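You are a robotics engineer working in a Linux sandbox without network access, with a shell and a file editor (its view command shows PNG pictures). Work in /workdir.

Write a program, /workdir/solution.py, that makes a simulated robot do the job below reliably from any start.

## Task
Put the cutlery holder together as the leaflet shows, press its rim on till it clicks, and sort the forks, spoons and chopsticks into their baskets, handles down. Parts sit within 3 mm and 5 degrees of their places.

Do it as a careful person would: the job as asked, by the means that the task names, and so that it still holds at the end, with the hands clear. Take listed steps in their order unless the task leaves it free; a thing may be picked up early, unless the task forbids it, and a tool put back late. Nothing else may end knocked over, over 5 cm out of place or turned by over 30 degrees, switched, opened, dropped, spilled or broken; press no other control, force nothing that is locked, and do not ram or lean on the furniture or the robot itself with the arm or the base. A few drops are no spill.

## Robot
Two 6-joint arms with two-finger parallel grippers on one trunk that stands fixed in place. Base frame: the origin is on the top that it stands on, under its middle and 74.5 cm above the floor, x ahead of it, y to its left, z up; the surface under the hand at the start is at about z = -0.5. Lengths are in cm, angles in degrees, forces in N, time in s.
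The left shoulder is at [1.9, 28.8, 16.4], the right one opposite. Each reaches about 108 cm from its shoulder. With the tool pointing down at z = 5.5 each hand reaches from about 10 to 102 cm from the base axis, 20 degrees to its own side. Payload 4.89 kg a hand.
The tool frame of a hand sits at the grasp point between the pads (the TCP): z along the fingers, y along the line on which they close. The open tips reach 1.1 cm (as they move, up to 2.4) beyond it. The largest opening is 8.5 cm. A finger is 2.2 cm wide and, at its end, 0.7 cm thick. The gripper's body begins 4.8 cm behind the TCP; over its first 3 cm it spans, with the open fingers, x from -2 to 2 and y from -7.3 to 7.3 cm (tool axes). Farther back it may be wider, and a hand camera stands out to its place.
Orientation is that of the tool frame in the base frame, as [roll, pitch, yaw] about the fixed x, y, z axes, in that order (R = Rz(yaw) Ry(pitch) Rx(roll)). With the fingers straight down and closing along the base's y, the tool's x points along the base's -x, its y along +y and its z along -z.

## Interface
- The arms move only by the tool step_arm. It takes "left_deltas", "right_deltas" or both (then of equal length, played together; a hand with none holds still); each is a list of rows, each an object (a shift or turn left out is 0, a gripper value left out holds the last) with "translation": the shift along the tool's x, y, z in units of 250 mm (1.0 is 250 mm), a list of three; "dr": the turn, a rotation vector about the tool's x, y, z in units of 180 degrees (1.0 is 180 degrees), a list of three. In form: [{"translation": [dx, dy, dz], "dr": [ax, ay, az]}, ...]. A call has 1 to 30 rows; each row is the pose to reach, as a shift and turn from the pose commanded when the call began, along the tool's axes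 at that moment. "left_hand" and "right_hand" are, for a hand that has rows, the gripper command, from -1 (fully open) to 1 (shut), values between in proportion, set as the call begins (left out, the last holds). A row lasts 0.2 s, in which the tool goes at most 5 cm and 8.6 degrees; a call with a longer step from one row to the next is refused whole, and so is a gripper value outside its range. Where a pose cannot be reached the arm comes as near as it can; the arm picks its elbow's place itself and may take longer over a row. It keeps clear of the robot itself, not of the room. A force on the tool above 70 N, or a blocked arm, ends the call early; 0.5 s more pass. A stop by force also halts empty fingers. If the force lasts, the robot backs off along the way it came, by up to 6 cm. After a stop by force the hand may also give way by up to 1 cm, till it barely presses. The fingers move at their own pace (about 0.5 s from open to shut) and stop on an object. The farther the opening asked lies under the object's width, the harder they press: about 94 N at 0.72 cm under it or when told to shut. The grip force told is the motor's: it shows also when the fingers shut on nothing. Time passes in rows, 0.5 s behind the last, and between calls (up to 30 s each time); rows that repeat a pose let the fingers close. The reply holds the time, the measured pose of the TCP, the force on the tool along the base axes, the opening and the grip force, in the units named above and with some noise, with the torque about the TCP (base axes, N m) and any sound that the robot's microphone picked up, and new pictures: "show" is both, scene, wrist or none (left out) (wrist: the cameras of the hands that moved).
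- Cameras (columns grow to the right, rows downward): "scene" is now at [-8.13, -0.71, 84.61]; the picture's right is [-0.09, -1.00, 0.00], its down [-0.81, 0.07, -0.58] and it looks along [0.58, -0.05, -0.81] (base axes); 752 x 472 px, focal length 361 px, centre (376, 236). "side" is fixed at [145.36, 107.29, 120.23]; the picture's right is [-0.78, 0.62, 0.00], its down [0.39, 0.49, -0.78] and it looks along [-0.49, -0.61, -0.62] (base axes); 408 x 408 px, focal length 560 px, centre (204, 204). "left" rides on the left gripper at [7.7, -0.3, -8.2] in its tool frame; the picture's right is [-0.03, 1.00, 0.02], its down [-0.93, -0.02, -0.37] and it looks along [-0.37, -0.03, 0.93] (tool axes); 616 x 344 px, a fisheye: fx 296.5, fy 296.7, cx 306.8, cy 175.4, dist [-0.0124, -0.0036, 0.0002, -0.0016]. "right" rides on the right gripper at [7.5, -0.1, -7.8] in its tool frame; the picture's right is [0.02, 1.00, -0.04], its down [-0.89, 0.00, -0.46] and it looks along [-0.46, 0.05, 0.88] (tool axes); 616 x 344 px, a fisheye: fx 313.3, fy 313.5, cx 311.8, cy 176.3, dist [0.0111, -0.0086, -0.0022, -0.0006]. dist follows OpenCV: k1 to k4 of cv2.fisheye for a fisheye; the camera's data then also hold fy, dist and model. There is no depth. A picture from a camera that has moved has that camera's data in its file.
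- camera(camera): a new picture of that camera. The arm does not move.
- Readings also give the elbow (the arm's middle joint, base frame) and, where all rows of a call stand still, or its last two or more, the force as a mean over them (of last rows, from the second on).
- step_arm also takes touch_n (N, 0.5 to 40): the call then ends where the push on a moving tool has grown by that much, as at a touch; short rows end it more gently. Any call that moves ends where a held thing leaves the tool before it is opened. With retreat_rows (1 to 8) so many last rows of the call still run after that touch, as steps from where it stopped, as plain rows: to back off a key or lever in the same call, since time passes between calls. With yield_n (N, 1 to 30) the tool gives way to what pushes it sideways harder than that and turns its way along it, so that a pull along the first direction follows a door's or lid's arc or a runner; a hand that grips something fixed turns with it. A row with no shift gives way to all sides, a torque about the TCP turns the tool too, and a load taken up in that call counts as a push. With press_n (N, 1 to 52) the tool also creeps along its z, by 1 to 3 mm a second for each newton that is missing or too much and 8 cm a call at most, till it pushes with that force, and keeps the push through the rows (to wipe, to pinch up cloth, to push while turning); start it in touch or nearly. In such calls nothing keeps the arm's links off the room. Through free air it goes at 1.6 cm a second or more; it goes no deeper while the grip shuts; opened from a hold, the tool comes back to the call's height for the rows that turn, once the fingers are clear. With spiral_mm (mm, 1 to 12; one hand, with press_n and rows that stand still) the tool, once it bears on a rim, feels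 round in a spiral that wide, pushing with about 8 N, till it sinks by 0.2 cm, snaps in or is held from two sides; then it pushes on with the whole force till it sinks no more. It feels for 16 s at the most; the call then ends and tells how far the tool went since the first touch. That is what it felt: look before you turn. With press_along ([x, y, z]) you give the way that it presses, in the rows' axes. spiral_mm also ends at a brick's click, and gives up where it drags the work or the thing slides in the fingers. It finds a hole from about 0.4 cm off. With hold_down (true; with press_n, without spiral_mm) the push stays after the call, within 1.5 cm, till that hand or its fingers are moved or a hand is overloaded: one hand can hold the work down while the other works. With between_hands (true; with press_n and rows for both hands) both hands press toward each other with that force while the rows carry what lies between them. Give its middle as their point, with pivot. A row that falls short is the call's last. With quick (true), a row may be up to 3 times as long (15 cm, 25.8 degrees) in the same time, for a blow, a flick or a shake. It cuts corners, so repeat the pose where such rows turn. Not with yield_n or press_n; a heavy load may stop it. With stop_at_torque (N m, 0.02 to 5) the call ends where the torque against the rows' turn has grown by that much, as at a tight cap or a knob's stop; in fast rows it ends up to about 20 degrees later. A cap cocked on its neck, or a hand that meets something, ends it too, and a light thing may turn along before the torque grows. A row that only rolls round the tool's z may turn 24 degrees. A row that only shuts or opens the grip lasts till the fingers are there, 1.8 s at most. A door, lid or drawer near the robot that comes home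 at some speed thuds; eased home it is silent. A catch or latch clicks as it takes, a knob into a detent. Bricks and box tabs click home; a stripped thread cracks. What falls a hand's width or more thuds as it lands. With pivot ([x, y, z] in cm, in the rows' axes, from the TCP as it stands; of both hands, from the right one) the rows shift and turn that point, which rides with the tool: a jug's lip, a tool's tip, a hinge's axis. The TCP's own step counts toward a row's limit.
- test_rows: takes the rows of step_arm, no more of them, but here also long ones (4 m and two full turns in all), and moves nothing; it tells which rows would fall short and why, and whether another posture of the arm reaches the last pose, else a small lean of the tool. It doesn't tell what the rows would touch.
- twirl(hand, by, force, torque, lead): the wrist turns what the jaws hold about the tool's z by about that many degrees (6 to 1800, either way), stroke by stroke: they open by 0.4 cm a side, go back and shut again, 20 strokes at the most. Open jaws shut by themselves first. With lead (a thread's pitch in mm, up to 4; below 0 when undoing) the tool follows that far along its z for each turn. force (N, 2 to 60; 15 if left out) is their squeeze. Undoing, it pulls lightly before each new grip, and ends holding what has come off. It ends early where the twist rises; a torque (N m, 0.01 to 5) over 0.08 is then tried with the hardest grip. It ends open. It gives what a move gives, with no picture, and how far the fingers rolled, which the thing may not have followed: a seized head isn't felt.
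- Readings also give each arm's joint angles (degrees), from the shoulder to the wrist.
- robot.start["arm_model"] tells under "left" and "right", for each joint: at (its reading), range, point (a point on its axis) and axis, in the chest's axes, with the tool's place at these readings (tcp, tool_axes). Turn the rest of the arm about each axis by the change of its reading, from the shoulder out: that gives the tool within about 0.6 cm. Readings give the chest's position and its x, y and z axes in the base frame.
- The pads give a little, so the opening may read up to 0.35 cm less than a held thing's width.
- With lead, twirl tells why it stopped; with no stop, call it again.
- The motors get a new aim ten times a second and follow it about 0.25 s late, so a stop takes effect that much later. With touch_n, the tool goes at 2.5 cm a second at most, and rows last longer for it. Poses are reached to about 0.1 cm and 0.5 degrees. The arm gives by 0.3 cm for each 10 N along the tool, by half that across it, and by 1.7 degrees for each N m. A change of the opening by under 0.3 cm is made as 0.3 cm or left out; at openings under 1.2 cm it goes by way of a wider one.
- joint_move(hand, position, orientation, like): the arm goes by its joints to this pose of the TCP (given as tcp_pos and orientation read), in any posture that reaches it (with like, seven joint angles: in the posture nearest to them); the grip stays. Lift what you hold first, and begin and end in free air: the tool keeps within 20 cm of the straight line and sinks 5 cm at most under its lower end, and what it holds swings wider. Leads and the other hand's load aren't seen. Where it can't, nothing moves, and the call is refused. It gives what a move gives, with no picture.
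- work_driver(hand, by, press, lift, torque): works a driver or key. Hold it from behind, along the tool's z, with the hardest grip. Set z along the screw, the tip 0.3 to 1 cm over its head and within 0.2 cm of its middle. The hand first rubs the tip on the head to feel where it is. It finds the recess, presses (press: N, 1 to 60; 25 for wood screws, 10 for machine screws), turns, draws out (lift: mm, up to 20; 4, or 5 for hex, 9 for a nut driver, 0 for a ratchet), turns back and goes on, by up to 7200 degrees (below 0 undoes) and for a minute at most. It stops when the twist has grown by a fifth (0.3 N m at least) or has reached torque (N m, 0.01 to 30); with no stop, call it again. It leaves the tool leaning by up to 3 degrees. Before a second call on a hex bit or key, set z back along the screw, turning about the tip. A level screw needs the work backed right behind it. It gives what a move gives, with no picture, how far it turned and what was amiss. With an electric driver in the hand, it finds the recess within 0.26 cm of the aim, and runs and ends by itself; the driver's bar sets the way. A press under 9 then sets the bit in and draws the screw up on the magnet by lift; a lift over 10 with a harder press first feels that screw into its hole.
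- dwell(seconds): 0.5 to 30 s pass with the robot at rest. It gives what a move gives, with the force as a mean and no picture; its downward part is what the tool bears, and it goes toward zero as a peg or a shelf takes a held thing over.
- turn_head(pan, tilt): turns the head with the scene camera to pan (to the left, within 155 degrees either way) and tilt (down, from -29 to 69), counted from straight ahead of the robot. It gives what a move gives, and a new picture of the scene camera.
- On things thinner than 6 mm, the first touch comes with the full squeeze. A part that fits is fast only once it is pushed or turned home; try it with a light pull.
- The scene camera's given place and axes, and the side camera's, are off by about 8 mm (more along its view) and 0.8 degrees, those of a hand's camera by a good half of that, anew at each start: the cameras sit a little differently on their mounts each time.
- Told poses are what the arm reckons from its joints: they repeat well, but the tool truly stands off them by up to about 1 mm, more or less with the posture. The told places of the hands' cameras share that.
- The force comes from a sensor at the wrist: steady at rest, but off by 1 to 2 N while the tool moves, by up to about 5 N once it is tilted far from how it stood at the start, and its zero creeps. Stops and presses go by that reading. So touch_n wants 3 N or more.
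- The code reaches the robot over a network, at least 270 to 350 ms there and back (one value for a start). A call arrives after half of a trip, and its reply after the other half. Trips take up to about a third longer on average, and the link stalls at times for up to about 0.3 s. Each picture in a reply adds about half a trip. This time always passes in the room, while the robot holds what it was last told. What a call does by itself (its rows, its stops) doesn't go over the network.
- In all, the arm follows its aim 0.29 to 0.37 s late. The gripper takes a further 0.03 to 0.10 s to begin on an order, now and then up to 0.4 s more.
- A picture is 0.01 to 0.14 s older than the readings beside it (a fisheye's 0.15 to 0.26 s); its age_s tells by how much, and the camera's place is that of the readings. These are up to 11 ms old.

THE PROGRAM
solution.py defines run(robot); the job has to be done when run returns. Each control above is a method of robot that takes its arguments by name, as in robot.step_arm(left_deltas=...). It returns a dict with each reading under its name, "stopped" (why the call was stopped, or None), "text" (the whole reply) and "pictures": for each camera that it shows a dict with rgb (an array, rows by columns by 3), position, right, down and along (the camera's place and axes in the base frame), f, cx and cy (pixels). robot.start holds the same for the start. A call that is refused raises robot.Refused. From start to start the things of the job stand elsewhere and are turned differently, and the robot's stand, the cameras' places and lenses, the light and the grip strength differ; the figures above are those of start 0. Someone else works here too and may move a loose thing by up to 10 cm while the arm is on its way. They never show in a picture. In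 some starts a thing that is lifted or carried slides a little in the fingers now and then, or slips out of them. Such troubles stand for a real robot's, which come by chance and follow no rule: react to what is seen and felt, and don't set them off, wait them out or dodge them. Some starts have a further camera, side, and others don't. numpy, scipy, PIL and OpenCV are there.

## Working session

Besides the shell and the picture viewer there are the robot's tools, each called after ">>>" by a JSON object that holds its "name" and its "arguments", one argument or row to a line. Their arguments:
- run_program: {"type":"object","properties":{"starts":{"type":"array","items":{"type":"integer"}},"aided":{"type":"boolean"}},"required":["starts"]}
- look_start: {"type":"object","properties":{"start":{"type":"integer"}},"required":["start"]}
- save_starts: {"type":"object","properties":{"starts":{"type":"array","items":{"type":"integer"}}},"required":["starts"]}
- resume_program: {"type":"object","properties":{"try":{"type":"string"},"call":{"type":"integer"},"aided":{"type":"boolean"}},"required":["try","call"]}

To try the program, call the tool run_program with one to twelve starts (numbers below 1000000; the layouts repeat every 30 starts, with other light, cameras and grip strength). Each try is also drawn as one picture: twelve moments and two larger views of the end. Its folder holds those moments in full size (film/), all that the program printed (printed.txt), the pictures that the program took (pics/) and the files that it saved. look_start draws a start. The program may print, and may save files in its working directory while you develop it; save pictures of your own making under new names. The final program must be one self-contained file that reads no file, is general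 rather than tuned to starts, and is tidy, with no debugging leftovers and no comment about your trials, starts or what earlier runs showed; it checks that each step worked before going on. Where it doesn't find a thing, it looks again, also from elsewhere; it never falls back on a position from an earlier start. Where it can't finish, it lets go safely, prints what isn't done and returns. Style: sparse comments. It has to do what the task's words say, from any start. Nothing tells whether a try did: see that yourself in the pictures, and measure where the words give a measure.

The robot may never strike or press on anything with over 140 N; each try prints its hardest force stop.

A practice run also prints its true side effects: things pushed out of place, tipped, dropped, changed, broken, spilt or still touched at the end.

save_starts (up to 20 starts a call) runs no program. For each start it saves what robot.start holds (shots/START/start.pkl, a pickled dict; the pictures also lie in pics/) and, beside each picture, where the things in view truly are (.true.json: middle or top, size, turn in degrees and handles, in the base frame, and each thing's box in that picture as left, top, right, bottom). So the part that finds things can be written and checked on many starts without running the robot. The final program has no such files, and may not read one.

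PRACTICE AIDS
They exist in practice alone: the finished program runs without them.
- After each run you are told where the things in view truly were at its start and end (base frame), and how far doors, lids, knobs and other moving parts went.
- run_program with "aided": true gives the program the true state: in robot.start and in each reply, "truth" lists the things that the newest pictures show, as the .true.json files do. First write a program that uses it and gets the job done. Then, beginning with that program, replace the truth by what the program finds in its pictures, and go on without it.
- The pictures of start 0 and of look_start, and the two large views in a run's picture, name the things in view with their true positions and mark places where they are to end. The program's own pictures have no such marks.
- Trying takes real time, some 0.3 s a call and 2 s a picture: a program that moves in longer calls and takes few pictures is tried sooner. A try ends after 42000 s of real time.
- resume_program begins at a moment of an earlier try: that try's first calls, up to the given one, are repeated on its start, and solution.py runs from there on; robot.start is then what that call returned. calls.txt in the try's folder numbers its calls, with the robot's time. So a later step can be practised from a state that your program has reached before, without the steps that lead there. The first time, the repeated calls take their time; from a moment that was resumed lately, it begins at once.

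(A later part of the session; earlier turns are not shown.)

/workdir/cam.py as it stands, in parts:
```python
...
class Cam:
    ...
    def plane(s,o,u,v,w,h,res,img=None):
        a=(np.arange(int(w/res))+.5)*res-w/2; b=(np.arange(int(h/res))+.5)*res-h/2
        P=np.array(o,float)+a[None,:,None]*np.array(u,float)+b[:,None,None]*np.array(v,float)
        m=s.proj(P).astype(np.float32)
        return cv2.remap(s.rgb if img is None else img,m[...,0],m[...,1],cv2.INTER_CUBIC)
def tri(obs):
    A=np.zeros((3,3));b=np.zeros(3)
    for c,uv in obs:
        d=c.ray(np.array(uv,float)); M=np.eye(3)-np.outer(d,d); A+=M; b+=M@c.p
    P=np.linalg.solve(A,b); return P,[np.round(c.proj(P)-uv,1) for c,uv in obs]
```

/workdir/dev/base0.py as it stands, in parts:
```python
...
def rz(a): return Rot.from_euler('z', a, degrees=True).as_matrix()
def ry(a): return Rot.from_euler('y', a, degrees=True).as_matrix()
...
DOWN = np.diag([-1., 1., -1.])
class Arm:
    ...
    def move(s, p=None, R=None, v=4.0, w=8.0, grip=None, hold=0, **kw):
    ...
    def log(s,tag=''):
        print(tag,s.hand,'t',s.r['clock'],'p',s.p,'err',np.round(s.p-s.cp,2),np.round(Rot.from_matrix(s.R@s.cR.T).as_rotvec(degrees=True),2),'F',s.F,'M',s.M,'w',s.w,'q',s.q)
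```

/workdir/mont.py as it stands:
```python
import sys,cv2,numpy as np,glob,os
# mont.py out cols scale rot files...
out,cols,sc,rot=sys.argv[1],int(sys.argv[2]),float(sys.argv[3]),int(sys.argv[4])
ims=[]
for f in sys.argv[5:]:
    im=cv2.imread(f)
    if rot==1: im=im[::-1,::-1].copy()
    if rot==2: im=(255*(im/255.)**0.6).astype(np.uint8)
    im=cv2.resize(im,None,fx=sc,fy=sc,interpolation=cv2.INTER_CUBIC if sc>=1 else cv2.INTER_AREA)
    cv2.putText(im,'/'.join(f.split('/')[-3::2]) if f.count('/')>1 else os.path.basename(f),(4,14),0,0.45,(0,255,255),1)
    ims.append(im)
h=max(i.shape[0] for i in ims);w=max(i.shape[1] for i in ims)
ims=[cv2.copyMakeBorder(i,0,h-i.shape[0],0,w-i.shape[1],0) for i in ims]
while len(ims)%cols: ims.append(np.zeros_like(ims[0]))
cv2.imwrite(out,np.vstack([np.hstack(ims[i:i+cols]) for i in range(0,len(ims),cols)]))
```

View /workdir/v/b.png

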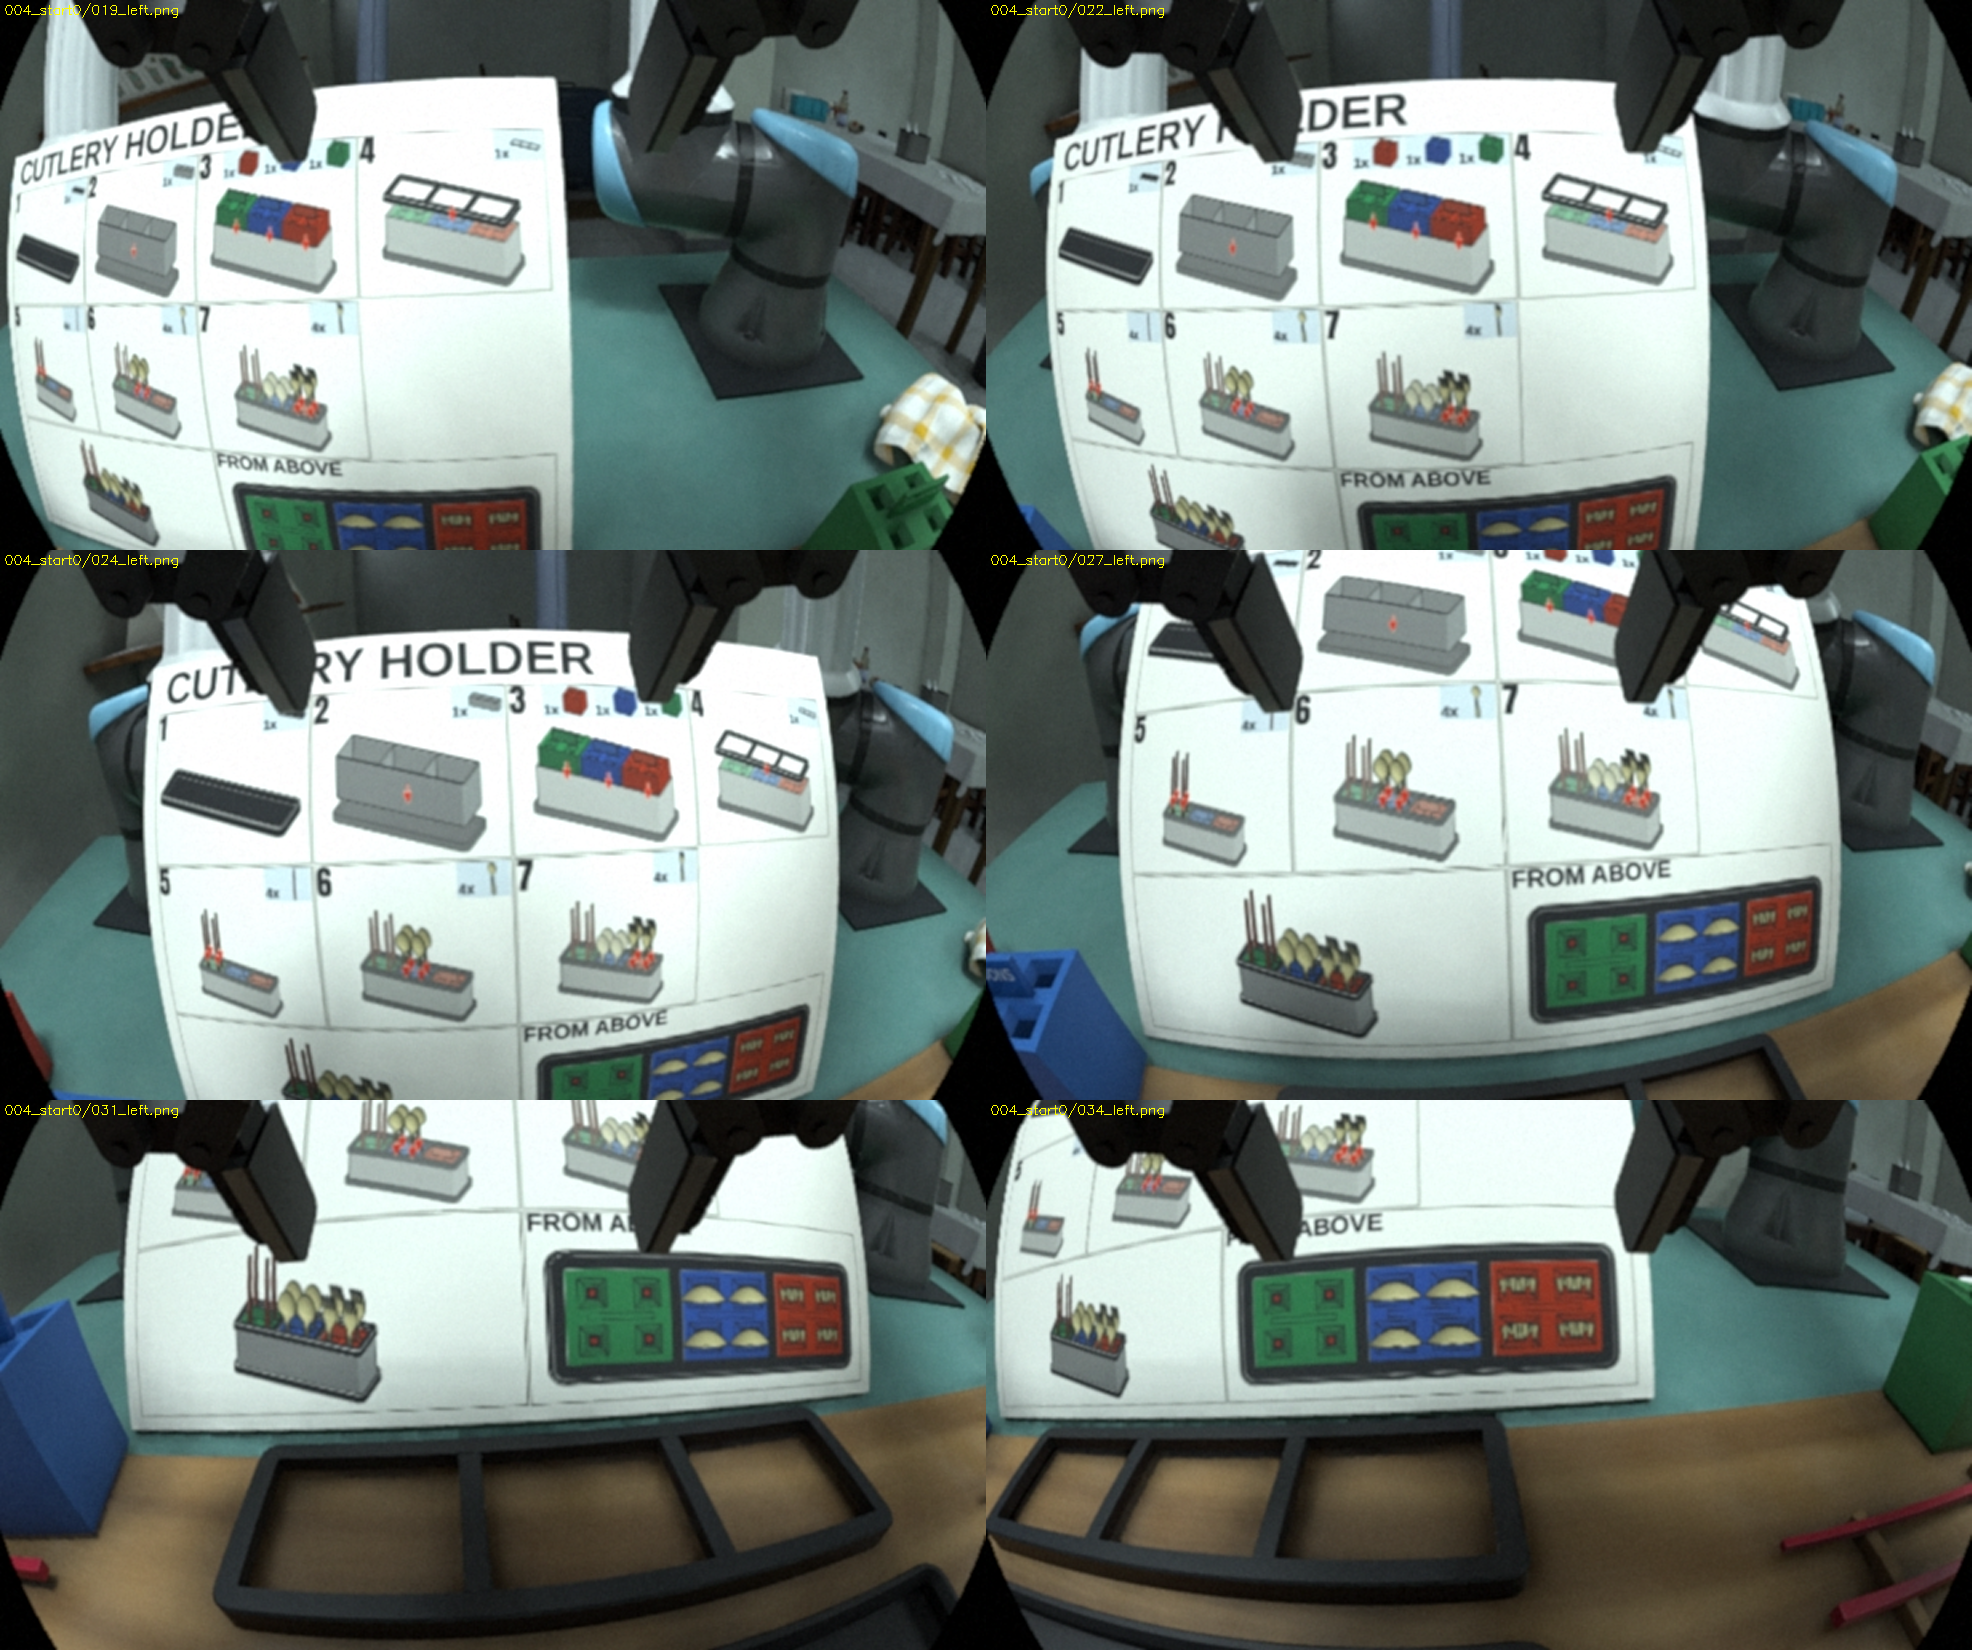

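View /workdir/v/a.png

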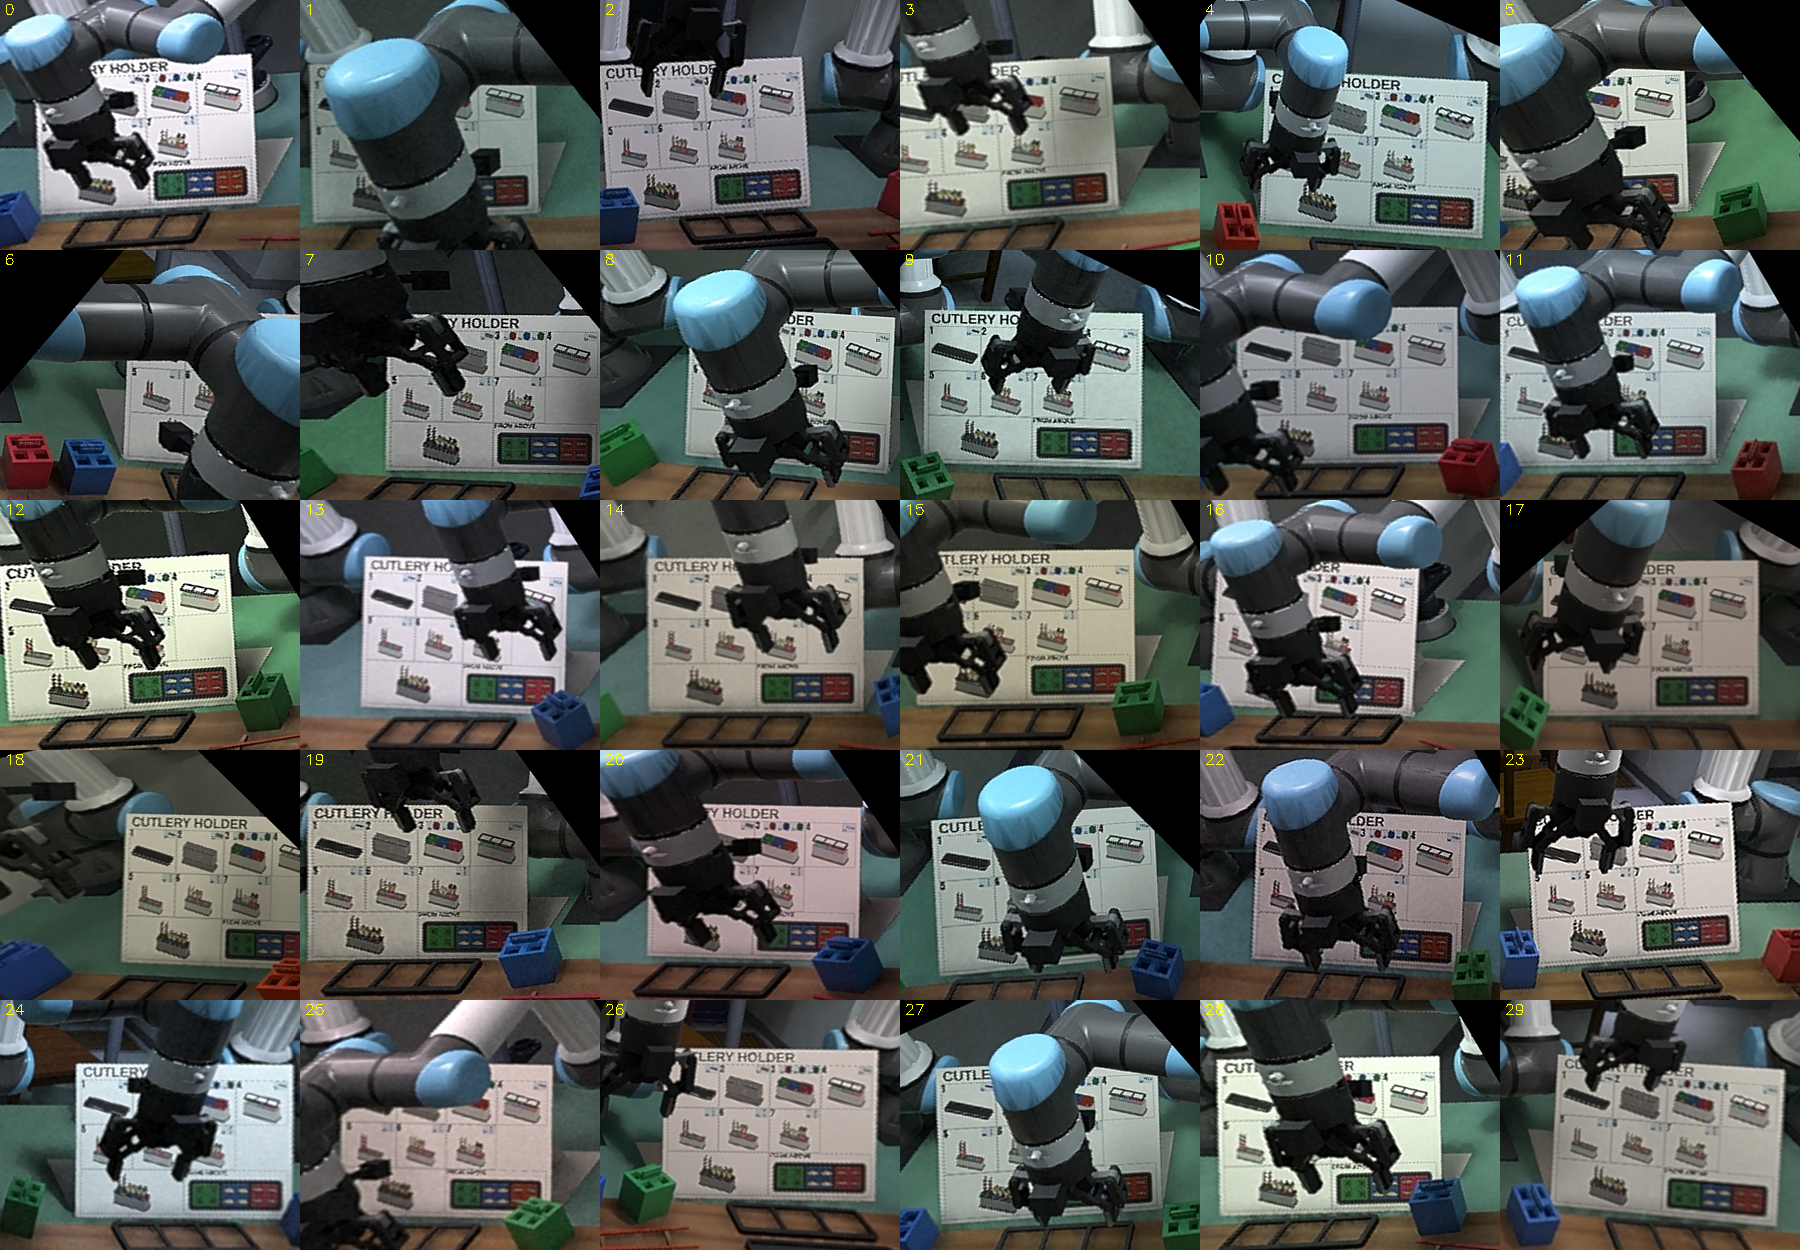

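```bash
cd /workdir; python3 -c "
from cam import *
P='runs/004_start0/pics/'
ims=[]
for n in ['005','041']:
    c=Cam(P+n+'_left.png')
    im=c.plane([44,0,1.3],[0,-1,0],[-1,0,0],36,26,0.04)[:,:,::-1].copy()
    im=(255*(im/255.)**0.6).astype(np.uint8)
    for x in range(32,57,2): cv2.putText(im,str(x),(0,int((57-x)/0.04)+4),0,0.4,(0,255,255),1); cv2.line(im,(20,int((57-x)/0.04)),(40,int((57-x)/0.04)),(0,255,255))
    for y in range(-16,17,2): cv2.putText(im,str(y),(int((18-y)/0.04)-5,12),0,0.4,(0,255,255),1); cv2.line(im,(int((18-y)/0.04),15),(int((18-y)/0.04),35),(0,255,255))
    ims.append(im)
cv2.imwrite('v/a.png',np.hstack(ims))
a=Cam(P+'008_left.png');b=Cam(P+'010_left.png');c=Cam(P+'012_left.png')
f=lambda x,y,i,j:np.array([(x-924*i)/1.5,(y-516*j)/1.5])
print(tri([(a,f(1221,131,1,0)),(b,f(372,566,0,1)),(c,f(1118,591,1,1))]))
print(tri([(a,f(1665,118,1,0)),(b,f(830,588,0,1)),(c,f(1625,551,1,1))]))
print(tri([(b,f(383,975,0,1)),(c,f(1117,953,1,1))]))
print(tri([(a,f(1678,451,1,0)),(b,f(861,911,0,1))]))
"
```

```text
(array([3.18994895e+01, 1.72780008e+01, 3.06439396e-02]), [array([0.4, 0.7]), array([-0.6,  0.3]), array([ 0.1, -1. ])])
(array([ 35.02614023, -24.62018534,  -0.30526561]), [array([0.3, 0.4]), array([-0.3, -0.1]), array([-0. , -0.4])])
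(array([16.87221236, 16.007567  , 26.16234349]), [array([0.1, 0.2]), array([-0. , -0.2])])
(array([ 22.15143979, -23.46724628,  27.04573225]), [array([-1.5, -5.3]), array([1.8, 5.4])])
```

View /workdir/v/a.png

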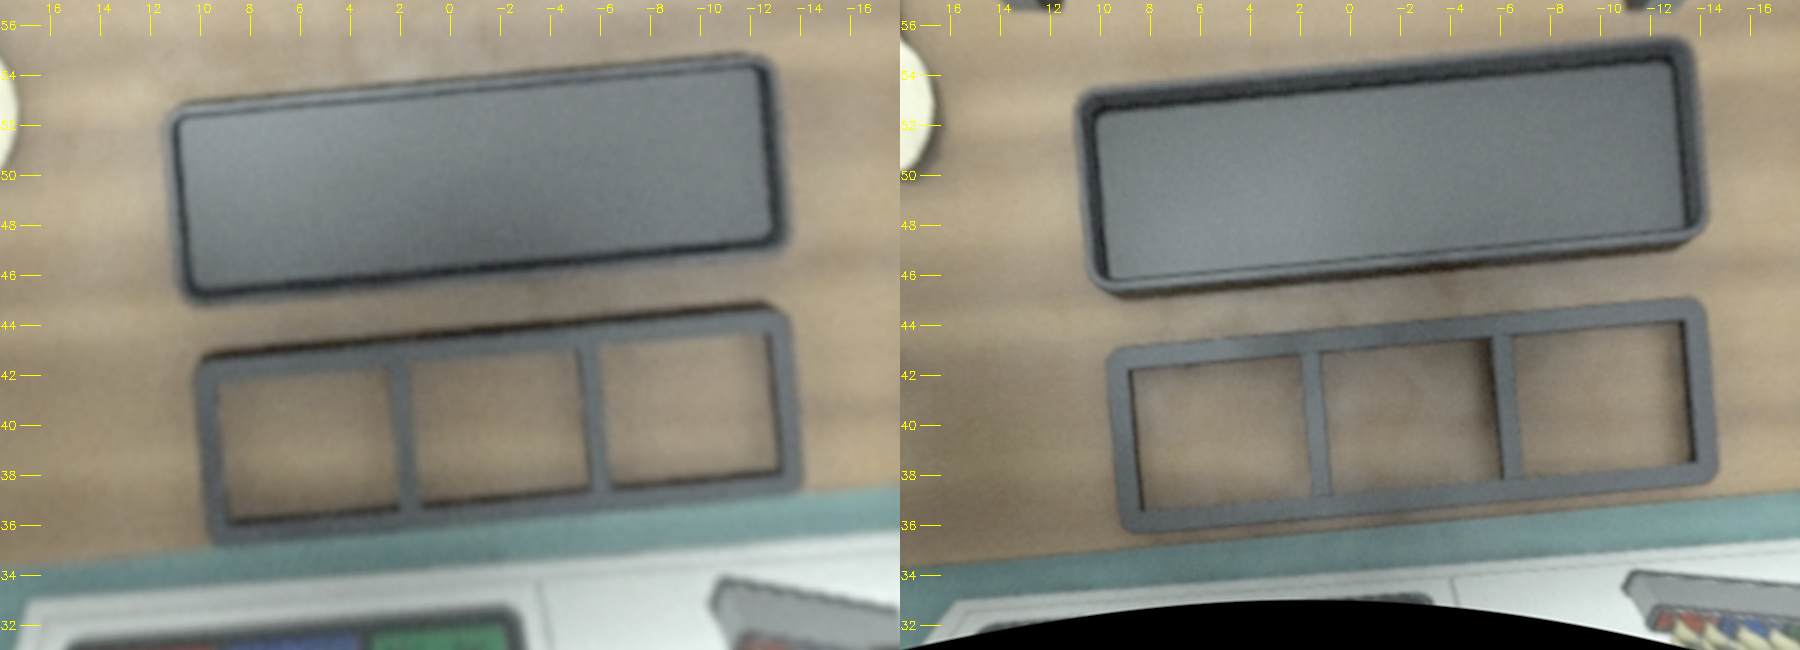

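```bash
cd /workdir; cat > dev/e2.py <<'E'
np.set_printoptions(suppress=True,precision=2)
def O(yaw,tilt=0): return rz(yaw)@ry(-tilt)@DOWN
def run(robot):
    L, R = Arm(robot,'left'), Arm(robot,'right')
    S=[]
    def shot(A,tag):
        r=robot.camera(camera=A.hand); p=r['pictures'][A.hand]
        if not S: print(r.keys())
        S.append(dict(tag=tag,hand=A.hand,pic=p,L=(L.p,L.R,L.w),R=(R.p,R.R,R.w))); pickle.dump(S,open('e2.pkl','wb'))
    R.move([50,-50,35])
    for A,sg in ((L,-1),(R,1)):
        for p,yaw,t in [([44,-2,16],5,0),([45,-2,26],5,0),([46,-2,22],sg*60,0),([48,-2,22],sg*120,0),([46,-2,16],sg*175,0),([50,-2,14],sg*175,30),([50,-2,26],sg*90,0),([50,-2,26],0,0)]:
            A.move(p,O(yaw,t),hold=2); shot(A,'cal')
        A.move([50,-50*sg,35],O(0))
    # basket close-ups
    for p,yaw in [([44,-26,16],16),([41,-26,13],16),([41,-24,15],100),([41,-45,16],20),([38,-45,14],20),([38,-44,15],110)]:
        R.move(p,O(yaw),hold=2); shot(R,'basket')
    R.move([50,-50,35],O(0))
    for p,yaw in [([39,36,16],0),([36,34,15],-90)]:
        L.move(p,O(yaw),hold=2); shot(L,'basket')
    # cutlery side views
    L.move([58,40,25],O(-90))
    for p,yaw,t in [([58,26,12],-90,0),([58,26,11],-90,35),([58,24,9],-90,50),([59,33,9],-90,50)]:
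        L.move(p,O(yaw,t),hold=2); L.log(); shot(L,'side')
    L.move([58,20,25],O(-90))
    # touches
    L.move([56,8,15],O(-85),grip=0)
    for p in [[56,8],[50.2,-1.4],[50.2+3.85,-1.4+0.33],[40.2+3.3,-2.2+.3]]:
        L.move(p+[5],hold=1); L.log()
        r=L.move(p+[1.5],v=0.15,touch_n=4); L.log('touch'); 
        L.move(p+[8])
    shot(L,'closed')
    # tray width
    L.move([50.2,-1.4,6],grip=8.5,hold=3); shot(L,'tray')
    L.move([40.2,-2.2,6],grip=8.5,hold=3); shot(L,'rim')
    L.move([40.2,-2.2,1.9],v=0.3,touch_n=5); L.log()
    L.move(grip=7.0,hold=4); L.log('rim'); shot(L,'rimheld')
    L.move([42,-2.2,15],v=2,hold=3); L.log('rim up')
    L.move([52,2,28],O(-90,45),hold=3); L.log('rim up')
    R.move([52,-22,28],O(90,0))
    for p,t in [([52,-20,22],60),([52,-14,14],65),([56,-16,16],65)]:
        R.move(p,O(90,t),hold=2); R.log(); shot(R,'rimunder')
    R.move([52,-30,28],O(90,30))
    L.move([42,-2.2,15],O(-85))
    L.move([40.2,-2.2,4]); L.move([40.2,-2.2,1.9],v=0.3,touch_n=5); L.move(grip=8.5,hold=3); L.move([40.2,-2.2,8])
    # is the tray loose?
    L.move([50.2,-1.4,8],grip=0,hold=3); L.move([50.2,-1.4,3.4],v=0.3,touch_n=5); L.log()
    L.move([54.2,-1.4,3.4],v=0.15,touch_n=8); L.log('push'); L.move([52,-1.4,8]); L.move([46,-2,22],O(-60),hold=2,grip=8.5); shot(L,'after')
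E
cat dev/base0.py dev/e2.py > solution.py
```

```text
(no output)
```

>>> {"name": "run_program", "arguments": {
  "starts": [0],
  "aided": true
}}

```text
start 0: the program ran to its end; ended at 199 s after 104 calls; force stops 0; side effects: none; picture: runs/005_start0/film.png
truly, at the start (base frame, cm): steel sleeve middle [66.1, -1.9, 4.5], turned -92.0 degrees; green chopstick basket middle [36.3, 36.1, 5.5], turned 89.0 degrees; red chopstick middle [52.1, -33.2, 1.4], turned -88.0 degrees; red chopstick middle [48.1, -32.8, 1.4], turned -77.0 degrees; red chopstick middle [46.2, 30.0, 1.4], turned 88.0 degrees; red chopstick middle [42.7, 29.2, 1.4], turned -90.0 degrees; blue spoon basket middle [41.0, -26.0, 5.5], turned 106.0 degrees; cream spoon middle [62.8, -34.8, 0.9], turned -11.0 degrees; cream spoon middle [66.6, -22.2, 0.9], turned 20.0 degrees; cream spoon middle [57.9, 19.3, 0.9], turned -175.0 degrees; cream spoon middle [60.0, 29.7, 0.9], turned 4.0 degrees; red fork basket middle [37.8, -45.1, 5.3], turned 112.0 degrees; cream fork middle [65.9, -41.5, 0.9], turned -1.0 degrees; cream fork middle [62.6, -29.8, 0.9], turned 0.0 degrees; cream fork middle [60.5, 23.1, 0.9], turned 175.0 degrees; cream fork middle [56.6, 39.4, 0.9], turned 136.0 degrees
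truly, at the end (base frame, cm): steel sleeve middle [66.1, -1.9, 4.5], turned -92.0 degrees; green chopstick basket middle [36.3, 36.1, 5.5], turned 89.0 degrees; red chopstick middle [52.1, -33.2, 1.4], turned -88.0 degrees; red chopstick middle [48.1, -32.8, 1.4], turned -77.0 degrees; red chopstick middle [46.2, 30.0, 1.4], turned 88.0 degrees; red chopstick middle [42.7, 29.2, 1.4], turned -90.0 degrees; blue spoon basket middle [41.0, -26.0, 5.5], turned 106.0 degrees; cream spoon middle [62.8, -34.8, 0.9], turned -11.0 degrees; cream spoon middle [66.6, -22.2, 0.9], turned 20.0 degrees; cream spoon middle [57.9, 19.3, 0.9], turned -175.0 degrees; cream spoon middle [60.0, 29.7, 0.9], turned 4.0 degrees; red fork basket middle [37.8, -45.1, 5.3], turned 112.0 degrees; cream fork middle [65.9, -41.5, 0.9], turned -1.0 degrees; cream fork middle [62.6, -29.8, 0.9], turned 0.0 degrees; cream fork middle [60.5, 23.1, 0.9], turned 175.0 degrees; cream fork middle [56.6, 39.4, 0.9], turned 136.0 degrees
y as much as was asked; the commanded pose now lies on the row's line, as far along as the tool got
touch left t 133.5 p [53.97 -1.04  4.28] err [0. 0. 0.] [0. 0. 0.] F [-0.3 -0.4  0.9] M [ 0.03 -0.07  0.06] w 0.0 q [29.9, 31.5, 0.0, 96.5, 127.8, 89.9, -55.5]
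 left t 136.6 p [43.48 -1.9   4.96] err [-0.02  0.   -0.04] [0. 0. 0.] F [-0.6  0.   0.2] M [-0.01 -0.05  0.04] w 0.0 q [36.0, 23.6, 0.0, 108.3, 131.8, 89.9, -49.3]
stopped stopped in row 9 (left hand): the force on the tool changed by as much as was asked; the commanded pose now lies on the row's line, as far along as the tool got
touch left t 139.4 p [43.51 -1.93  3.99] err [0. 0. 0.] [0. 0. 0.] F [ 0.2 -0.3  0.7] M [0.02 0.04 0.05] w 0.0 q [36.0, 24.6, 0.0, 108.7, 133.1, 89.9, -49.3]
 left t 150.5 p [40.24 -2.24  1.88] err [ 0.04 -0.04 -0.02] [ 0.01 -0.1   0.2 ] F [-0.3 -0.4  0.5] M [0.05 0.01 0.05] w 8.53 q [38.4, 24.8, 0.0, 112.6, 137.3, 89.9, -46.7]
rim left t 152.7 p [40.24 -2.24  1.92] err [ 0.04 -0.04  0.02] [ 0.11 -0.09  0.2 ] F [-0.7 -0.4  0.3] M [ 0.01 -0.05  0.01] w 7.62 q [38.4, 24.8, 0.0, 112.6, 137.3, 90.0, -46.7]
rim up left t 156.3 p [42.   -2.2  15.02] err [0.   0.   0.02] [ 0.01 -0.1   0.2 ] F [-0.5 -0.5 -0.7] M [ 0.03 -0.01  0.03] w 7.62 q [37.2, 14.7, 0.0, 103.1, 117.7, 89.9, -47.9]
rim up left t 159.1 p [51.92  2.03 28.08] err [-0.08  0.03  0.08] [ 0.   -0.14  0.34] F [-0.4  0.2 -1.7] M [-0.08  0.09  0.12] w 7.62 q [11.3, 4.9, 0.0, 108.5, 124.9, 46.2, -73.8]
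 right t 165.5 p [ 51.79 -20.02  21.86] err [-0.21 -0.02 -0.14] [-0.2   0.05  0.19] F [-1.8 -1.1  1.8] M [-0.18 -0.05 -0.24] w 8.53 q [-15.7, 2.0, 0.0, 119.7, 96.6, 33.7, -119.3]
 right t 168.0 p [ 51.77 -14.03  13.86] err [-0.23 -0.03 -0.14] [-0.3   0.04  0.39] F [-1.8 -1.5  2.3] M [-0.22 -0.03 -0.26] w 8.53 q [-9.3, 13.5, 0.0, 126.9, 120.9, 27.0, -111.6]
 right t 170.3 p [ 55.78 -16.08  15.89] err [-0.22 -0.08 -0.11] [-0.3   0.04  0.39] F [-1.6 -1.9  1.2] M [-0.07 -0.01 -0.24] w 8.53 q [-10.9, 15.0, 0.0, 119.4, 111.9, 27.6, -114.9]
 left t 188.9 p [50.23 -1.38  3.41] err [0.03 0.02 0.01] [ 0.12 -0.19  0.3 ] F [-0.3  0.1  0.4] M [-0.03  0.01  0.05] w 0.0 q [32.0, 29.5, 0.0, 101.6, 131.2, 90.2, -52.7]
stopped stopped in row 24 (left hand): the force on the tool changed by as much as was asked; the commanded pose now lies on the row's line, as far along as the tool got
push left t 194.6 p [53.47 -1.37  3.59] err [0. 0. 0.] [0. 0. 0.] F [-1.3 -0.6  2.3] M [ 0.04 -0.04  0.04] w 0.0 q [30.4, 31.9, 0.0, 97.3, 129.3, 90.2, -54.2]
```

```bash
cd /workdir; grep -v stopped runs/005_start0/printed.txt | cut -c1-160 | head -16; ls runs/005_start0; python3 -c "
import pickle,cv2,os
S=pickle.load(open('runs/005_start0/e2.pkl','rb'))
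os.makedirs('v/e2',exist_ok=True)
for i,s in enumerate(S): cv2.imwrite(f'v/e2/{i:02d}_{s[\"tag\"]}.png',s['pic']['rgb'][:,:,::-1])
"; cd v/e2; python3 ../../mont.py ../a.png 2 1.5 2 *basket.png; python3 ../../mont.py ../b.png 2 1.5 2 *side.png *rimunder.png *after.png
```

```text
 left t 102.4 p [57.99 25.97 11.98] err [-0.01 -0.03 -0.02] [-0.1 -0.1  0.2] F [-0.3 -0.1  0.3] M [0.   0.01 0.04] w 8.53 q [2.8, 13.5, 0.0, 109.8, 123.4, 89.9,
 left t 105.3 p [57.98 25.98 11.  ] err [-0.02 -0.02  0.  ] [-0.    0.25 -0.07] F [-0.1 -0.6 -1.1] M [0.01 0.07 0.09] w 8.53 q [-12.6, 14.3, 0.0, 115.7, 121.0, 
 left t 107.5 p [58.01 23.96  8.94] err [ 0.01 -0.04 -0.06] [-0.   -0.06 -0.22] F [-0.2 -0.1 -1. ] M [-0.01  0.1   0.11] w 8.53 q [-15.5, 19.6, 0.0, 117.8, 119.
 left t 110.0 p [58.97 32.96  8.96] err [-0.03 -0.04 -0.04] [-0.   -0.06 -0.22] F [-0.3  0.3 -1.1] M [-0.08  0.08  0.12] w 8.53 q [-24.6, 20.7, 0.0, 113.3, 107.
 left t 116.6 p [55.92  7.96  5.01] err [-0.08 -0.04  0.01] [-0.02  0.2  -0.3 ] F [-0.7 -0.3  0.2] M [ 0.02 -0.08  0.06] w 0.0 q [21.4, 26.5, 0.0, 103.5, 129.8,
touch left t 121.2 p [55.95  7.95  2.69] err [0. 0. 0.] [0. 0. 0.] F [ 0.4 -0.7  1.2] M [0.08 0.08 0.03] w 0.0 q [21.4, 28.7, 0.0, 104.4, 132.9, 89.9, -63.9]
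 left t 124.5 p [50.27 -1.42  4.97] err [ 0.07 -0.02 -0.03] [0. 0. 0.] F [-0.1  0.   0.3] M [0.   0.02 0.03] w 0.0 q [31.9, 28.2, 0.0, 100.7, 128.8, 89.9, -53.4
touch left t 128.1 p [50.3  -1.42  3.26] err [0. 0. 0.] [0. 0. 0.] F [-0.6 -0.1  0.8] M [ 0.   -0.06  0.05] w 0.0 q [31.9, 29.8, 0.0, 101.3, 130.9, 89.9, -53.4]
 left t 131.2 p [54.   -1.05  5.  ] err [-0.05  0.02  0.  ] [0. 0. 0.] F [-0.3 -0.3  0.1] M [ 0.01 -0.02  0.04] w 0.0 q [29.8, 30.9, 0.0, 96.1, 126.9, 89.8, -55
touch left t 133.5 p [53.97 -1.04  4.28] err [0. 0. 0.] [0. 0. 0.] F [-0.3 -0.4  0.9] M [ 0.03 -0.07  0.06] w 0.0 q [29.9, 31.5, 0.0, 96.5, 127.8, 89.9, -55.5]
 left t 136.6 p [43.48 -1.9   4.96] err [-0.02  0.   -0.04] [0. 0. 0.] F [-0.6  0.   0.2] M [-0.01 -0.05  0.04] w 0.0 q [36.0, 23.6, 0.0, 108.3, 131.8, 89.9, -4
touch left t 139.4 p [43.51 -1.93  3.99] err [0. 0. 0.] [0. 0. 0.] F [ 0.2 -0.3  0.7] M [0.02 0.04 0.05] w 0.0 q [36.0, 24.6, 0.0, 108.7, 133.1, 89.9, -49.3]
 left t 150.5 p [40.24 -2.24  1.88] err [ 0.04 -0.04 -0.02] [ 0.01 -0.1   0.2 ] F [-0.3 -0.4  0.5] M [0.05 0.01 0.05] w 8.53 q [38.4, 24.8, 0.0, 112.6, 137.3, 8
rim left t 152.7 p [40.24 -2.24  1.92] err [ 0.04 -0.04  0.02] [ 0.11 -0.09  0.2 ] F [-0.7 -0.4  0.3] M [ 0.01 -0.05  0.01] w 7.62 q [38.4, 24.8, 0.0, 112.6, 13
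rim up left t 156.3 p [42.   -2.2  15.02] err [0.   0.   0.02] [ 0.01 -0.1   0.2 ] F [-0.5 -0.5 -0.7] M [ 0.03 -0.01  0.03] w 7.62 q [37.2, 14.7, 0.0, 103.1, 11
rim up left t 159.1 p [51.92  2.03 28.08] err [-0.08  0.03  0.08] [ 0.   -0.14  0.34] F [-0.4  0.2 -1.7] M [-0.08  0.09  0.12] w 7.62 q [11.3, 4.9, 0.0, 108.5, 
calls.txt
e2.pkl
film
film.png
pics
printed.txt
solution.py
```

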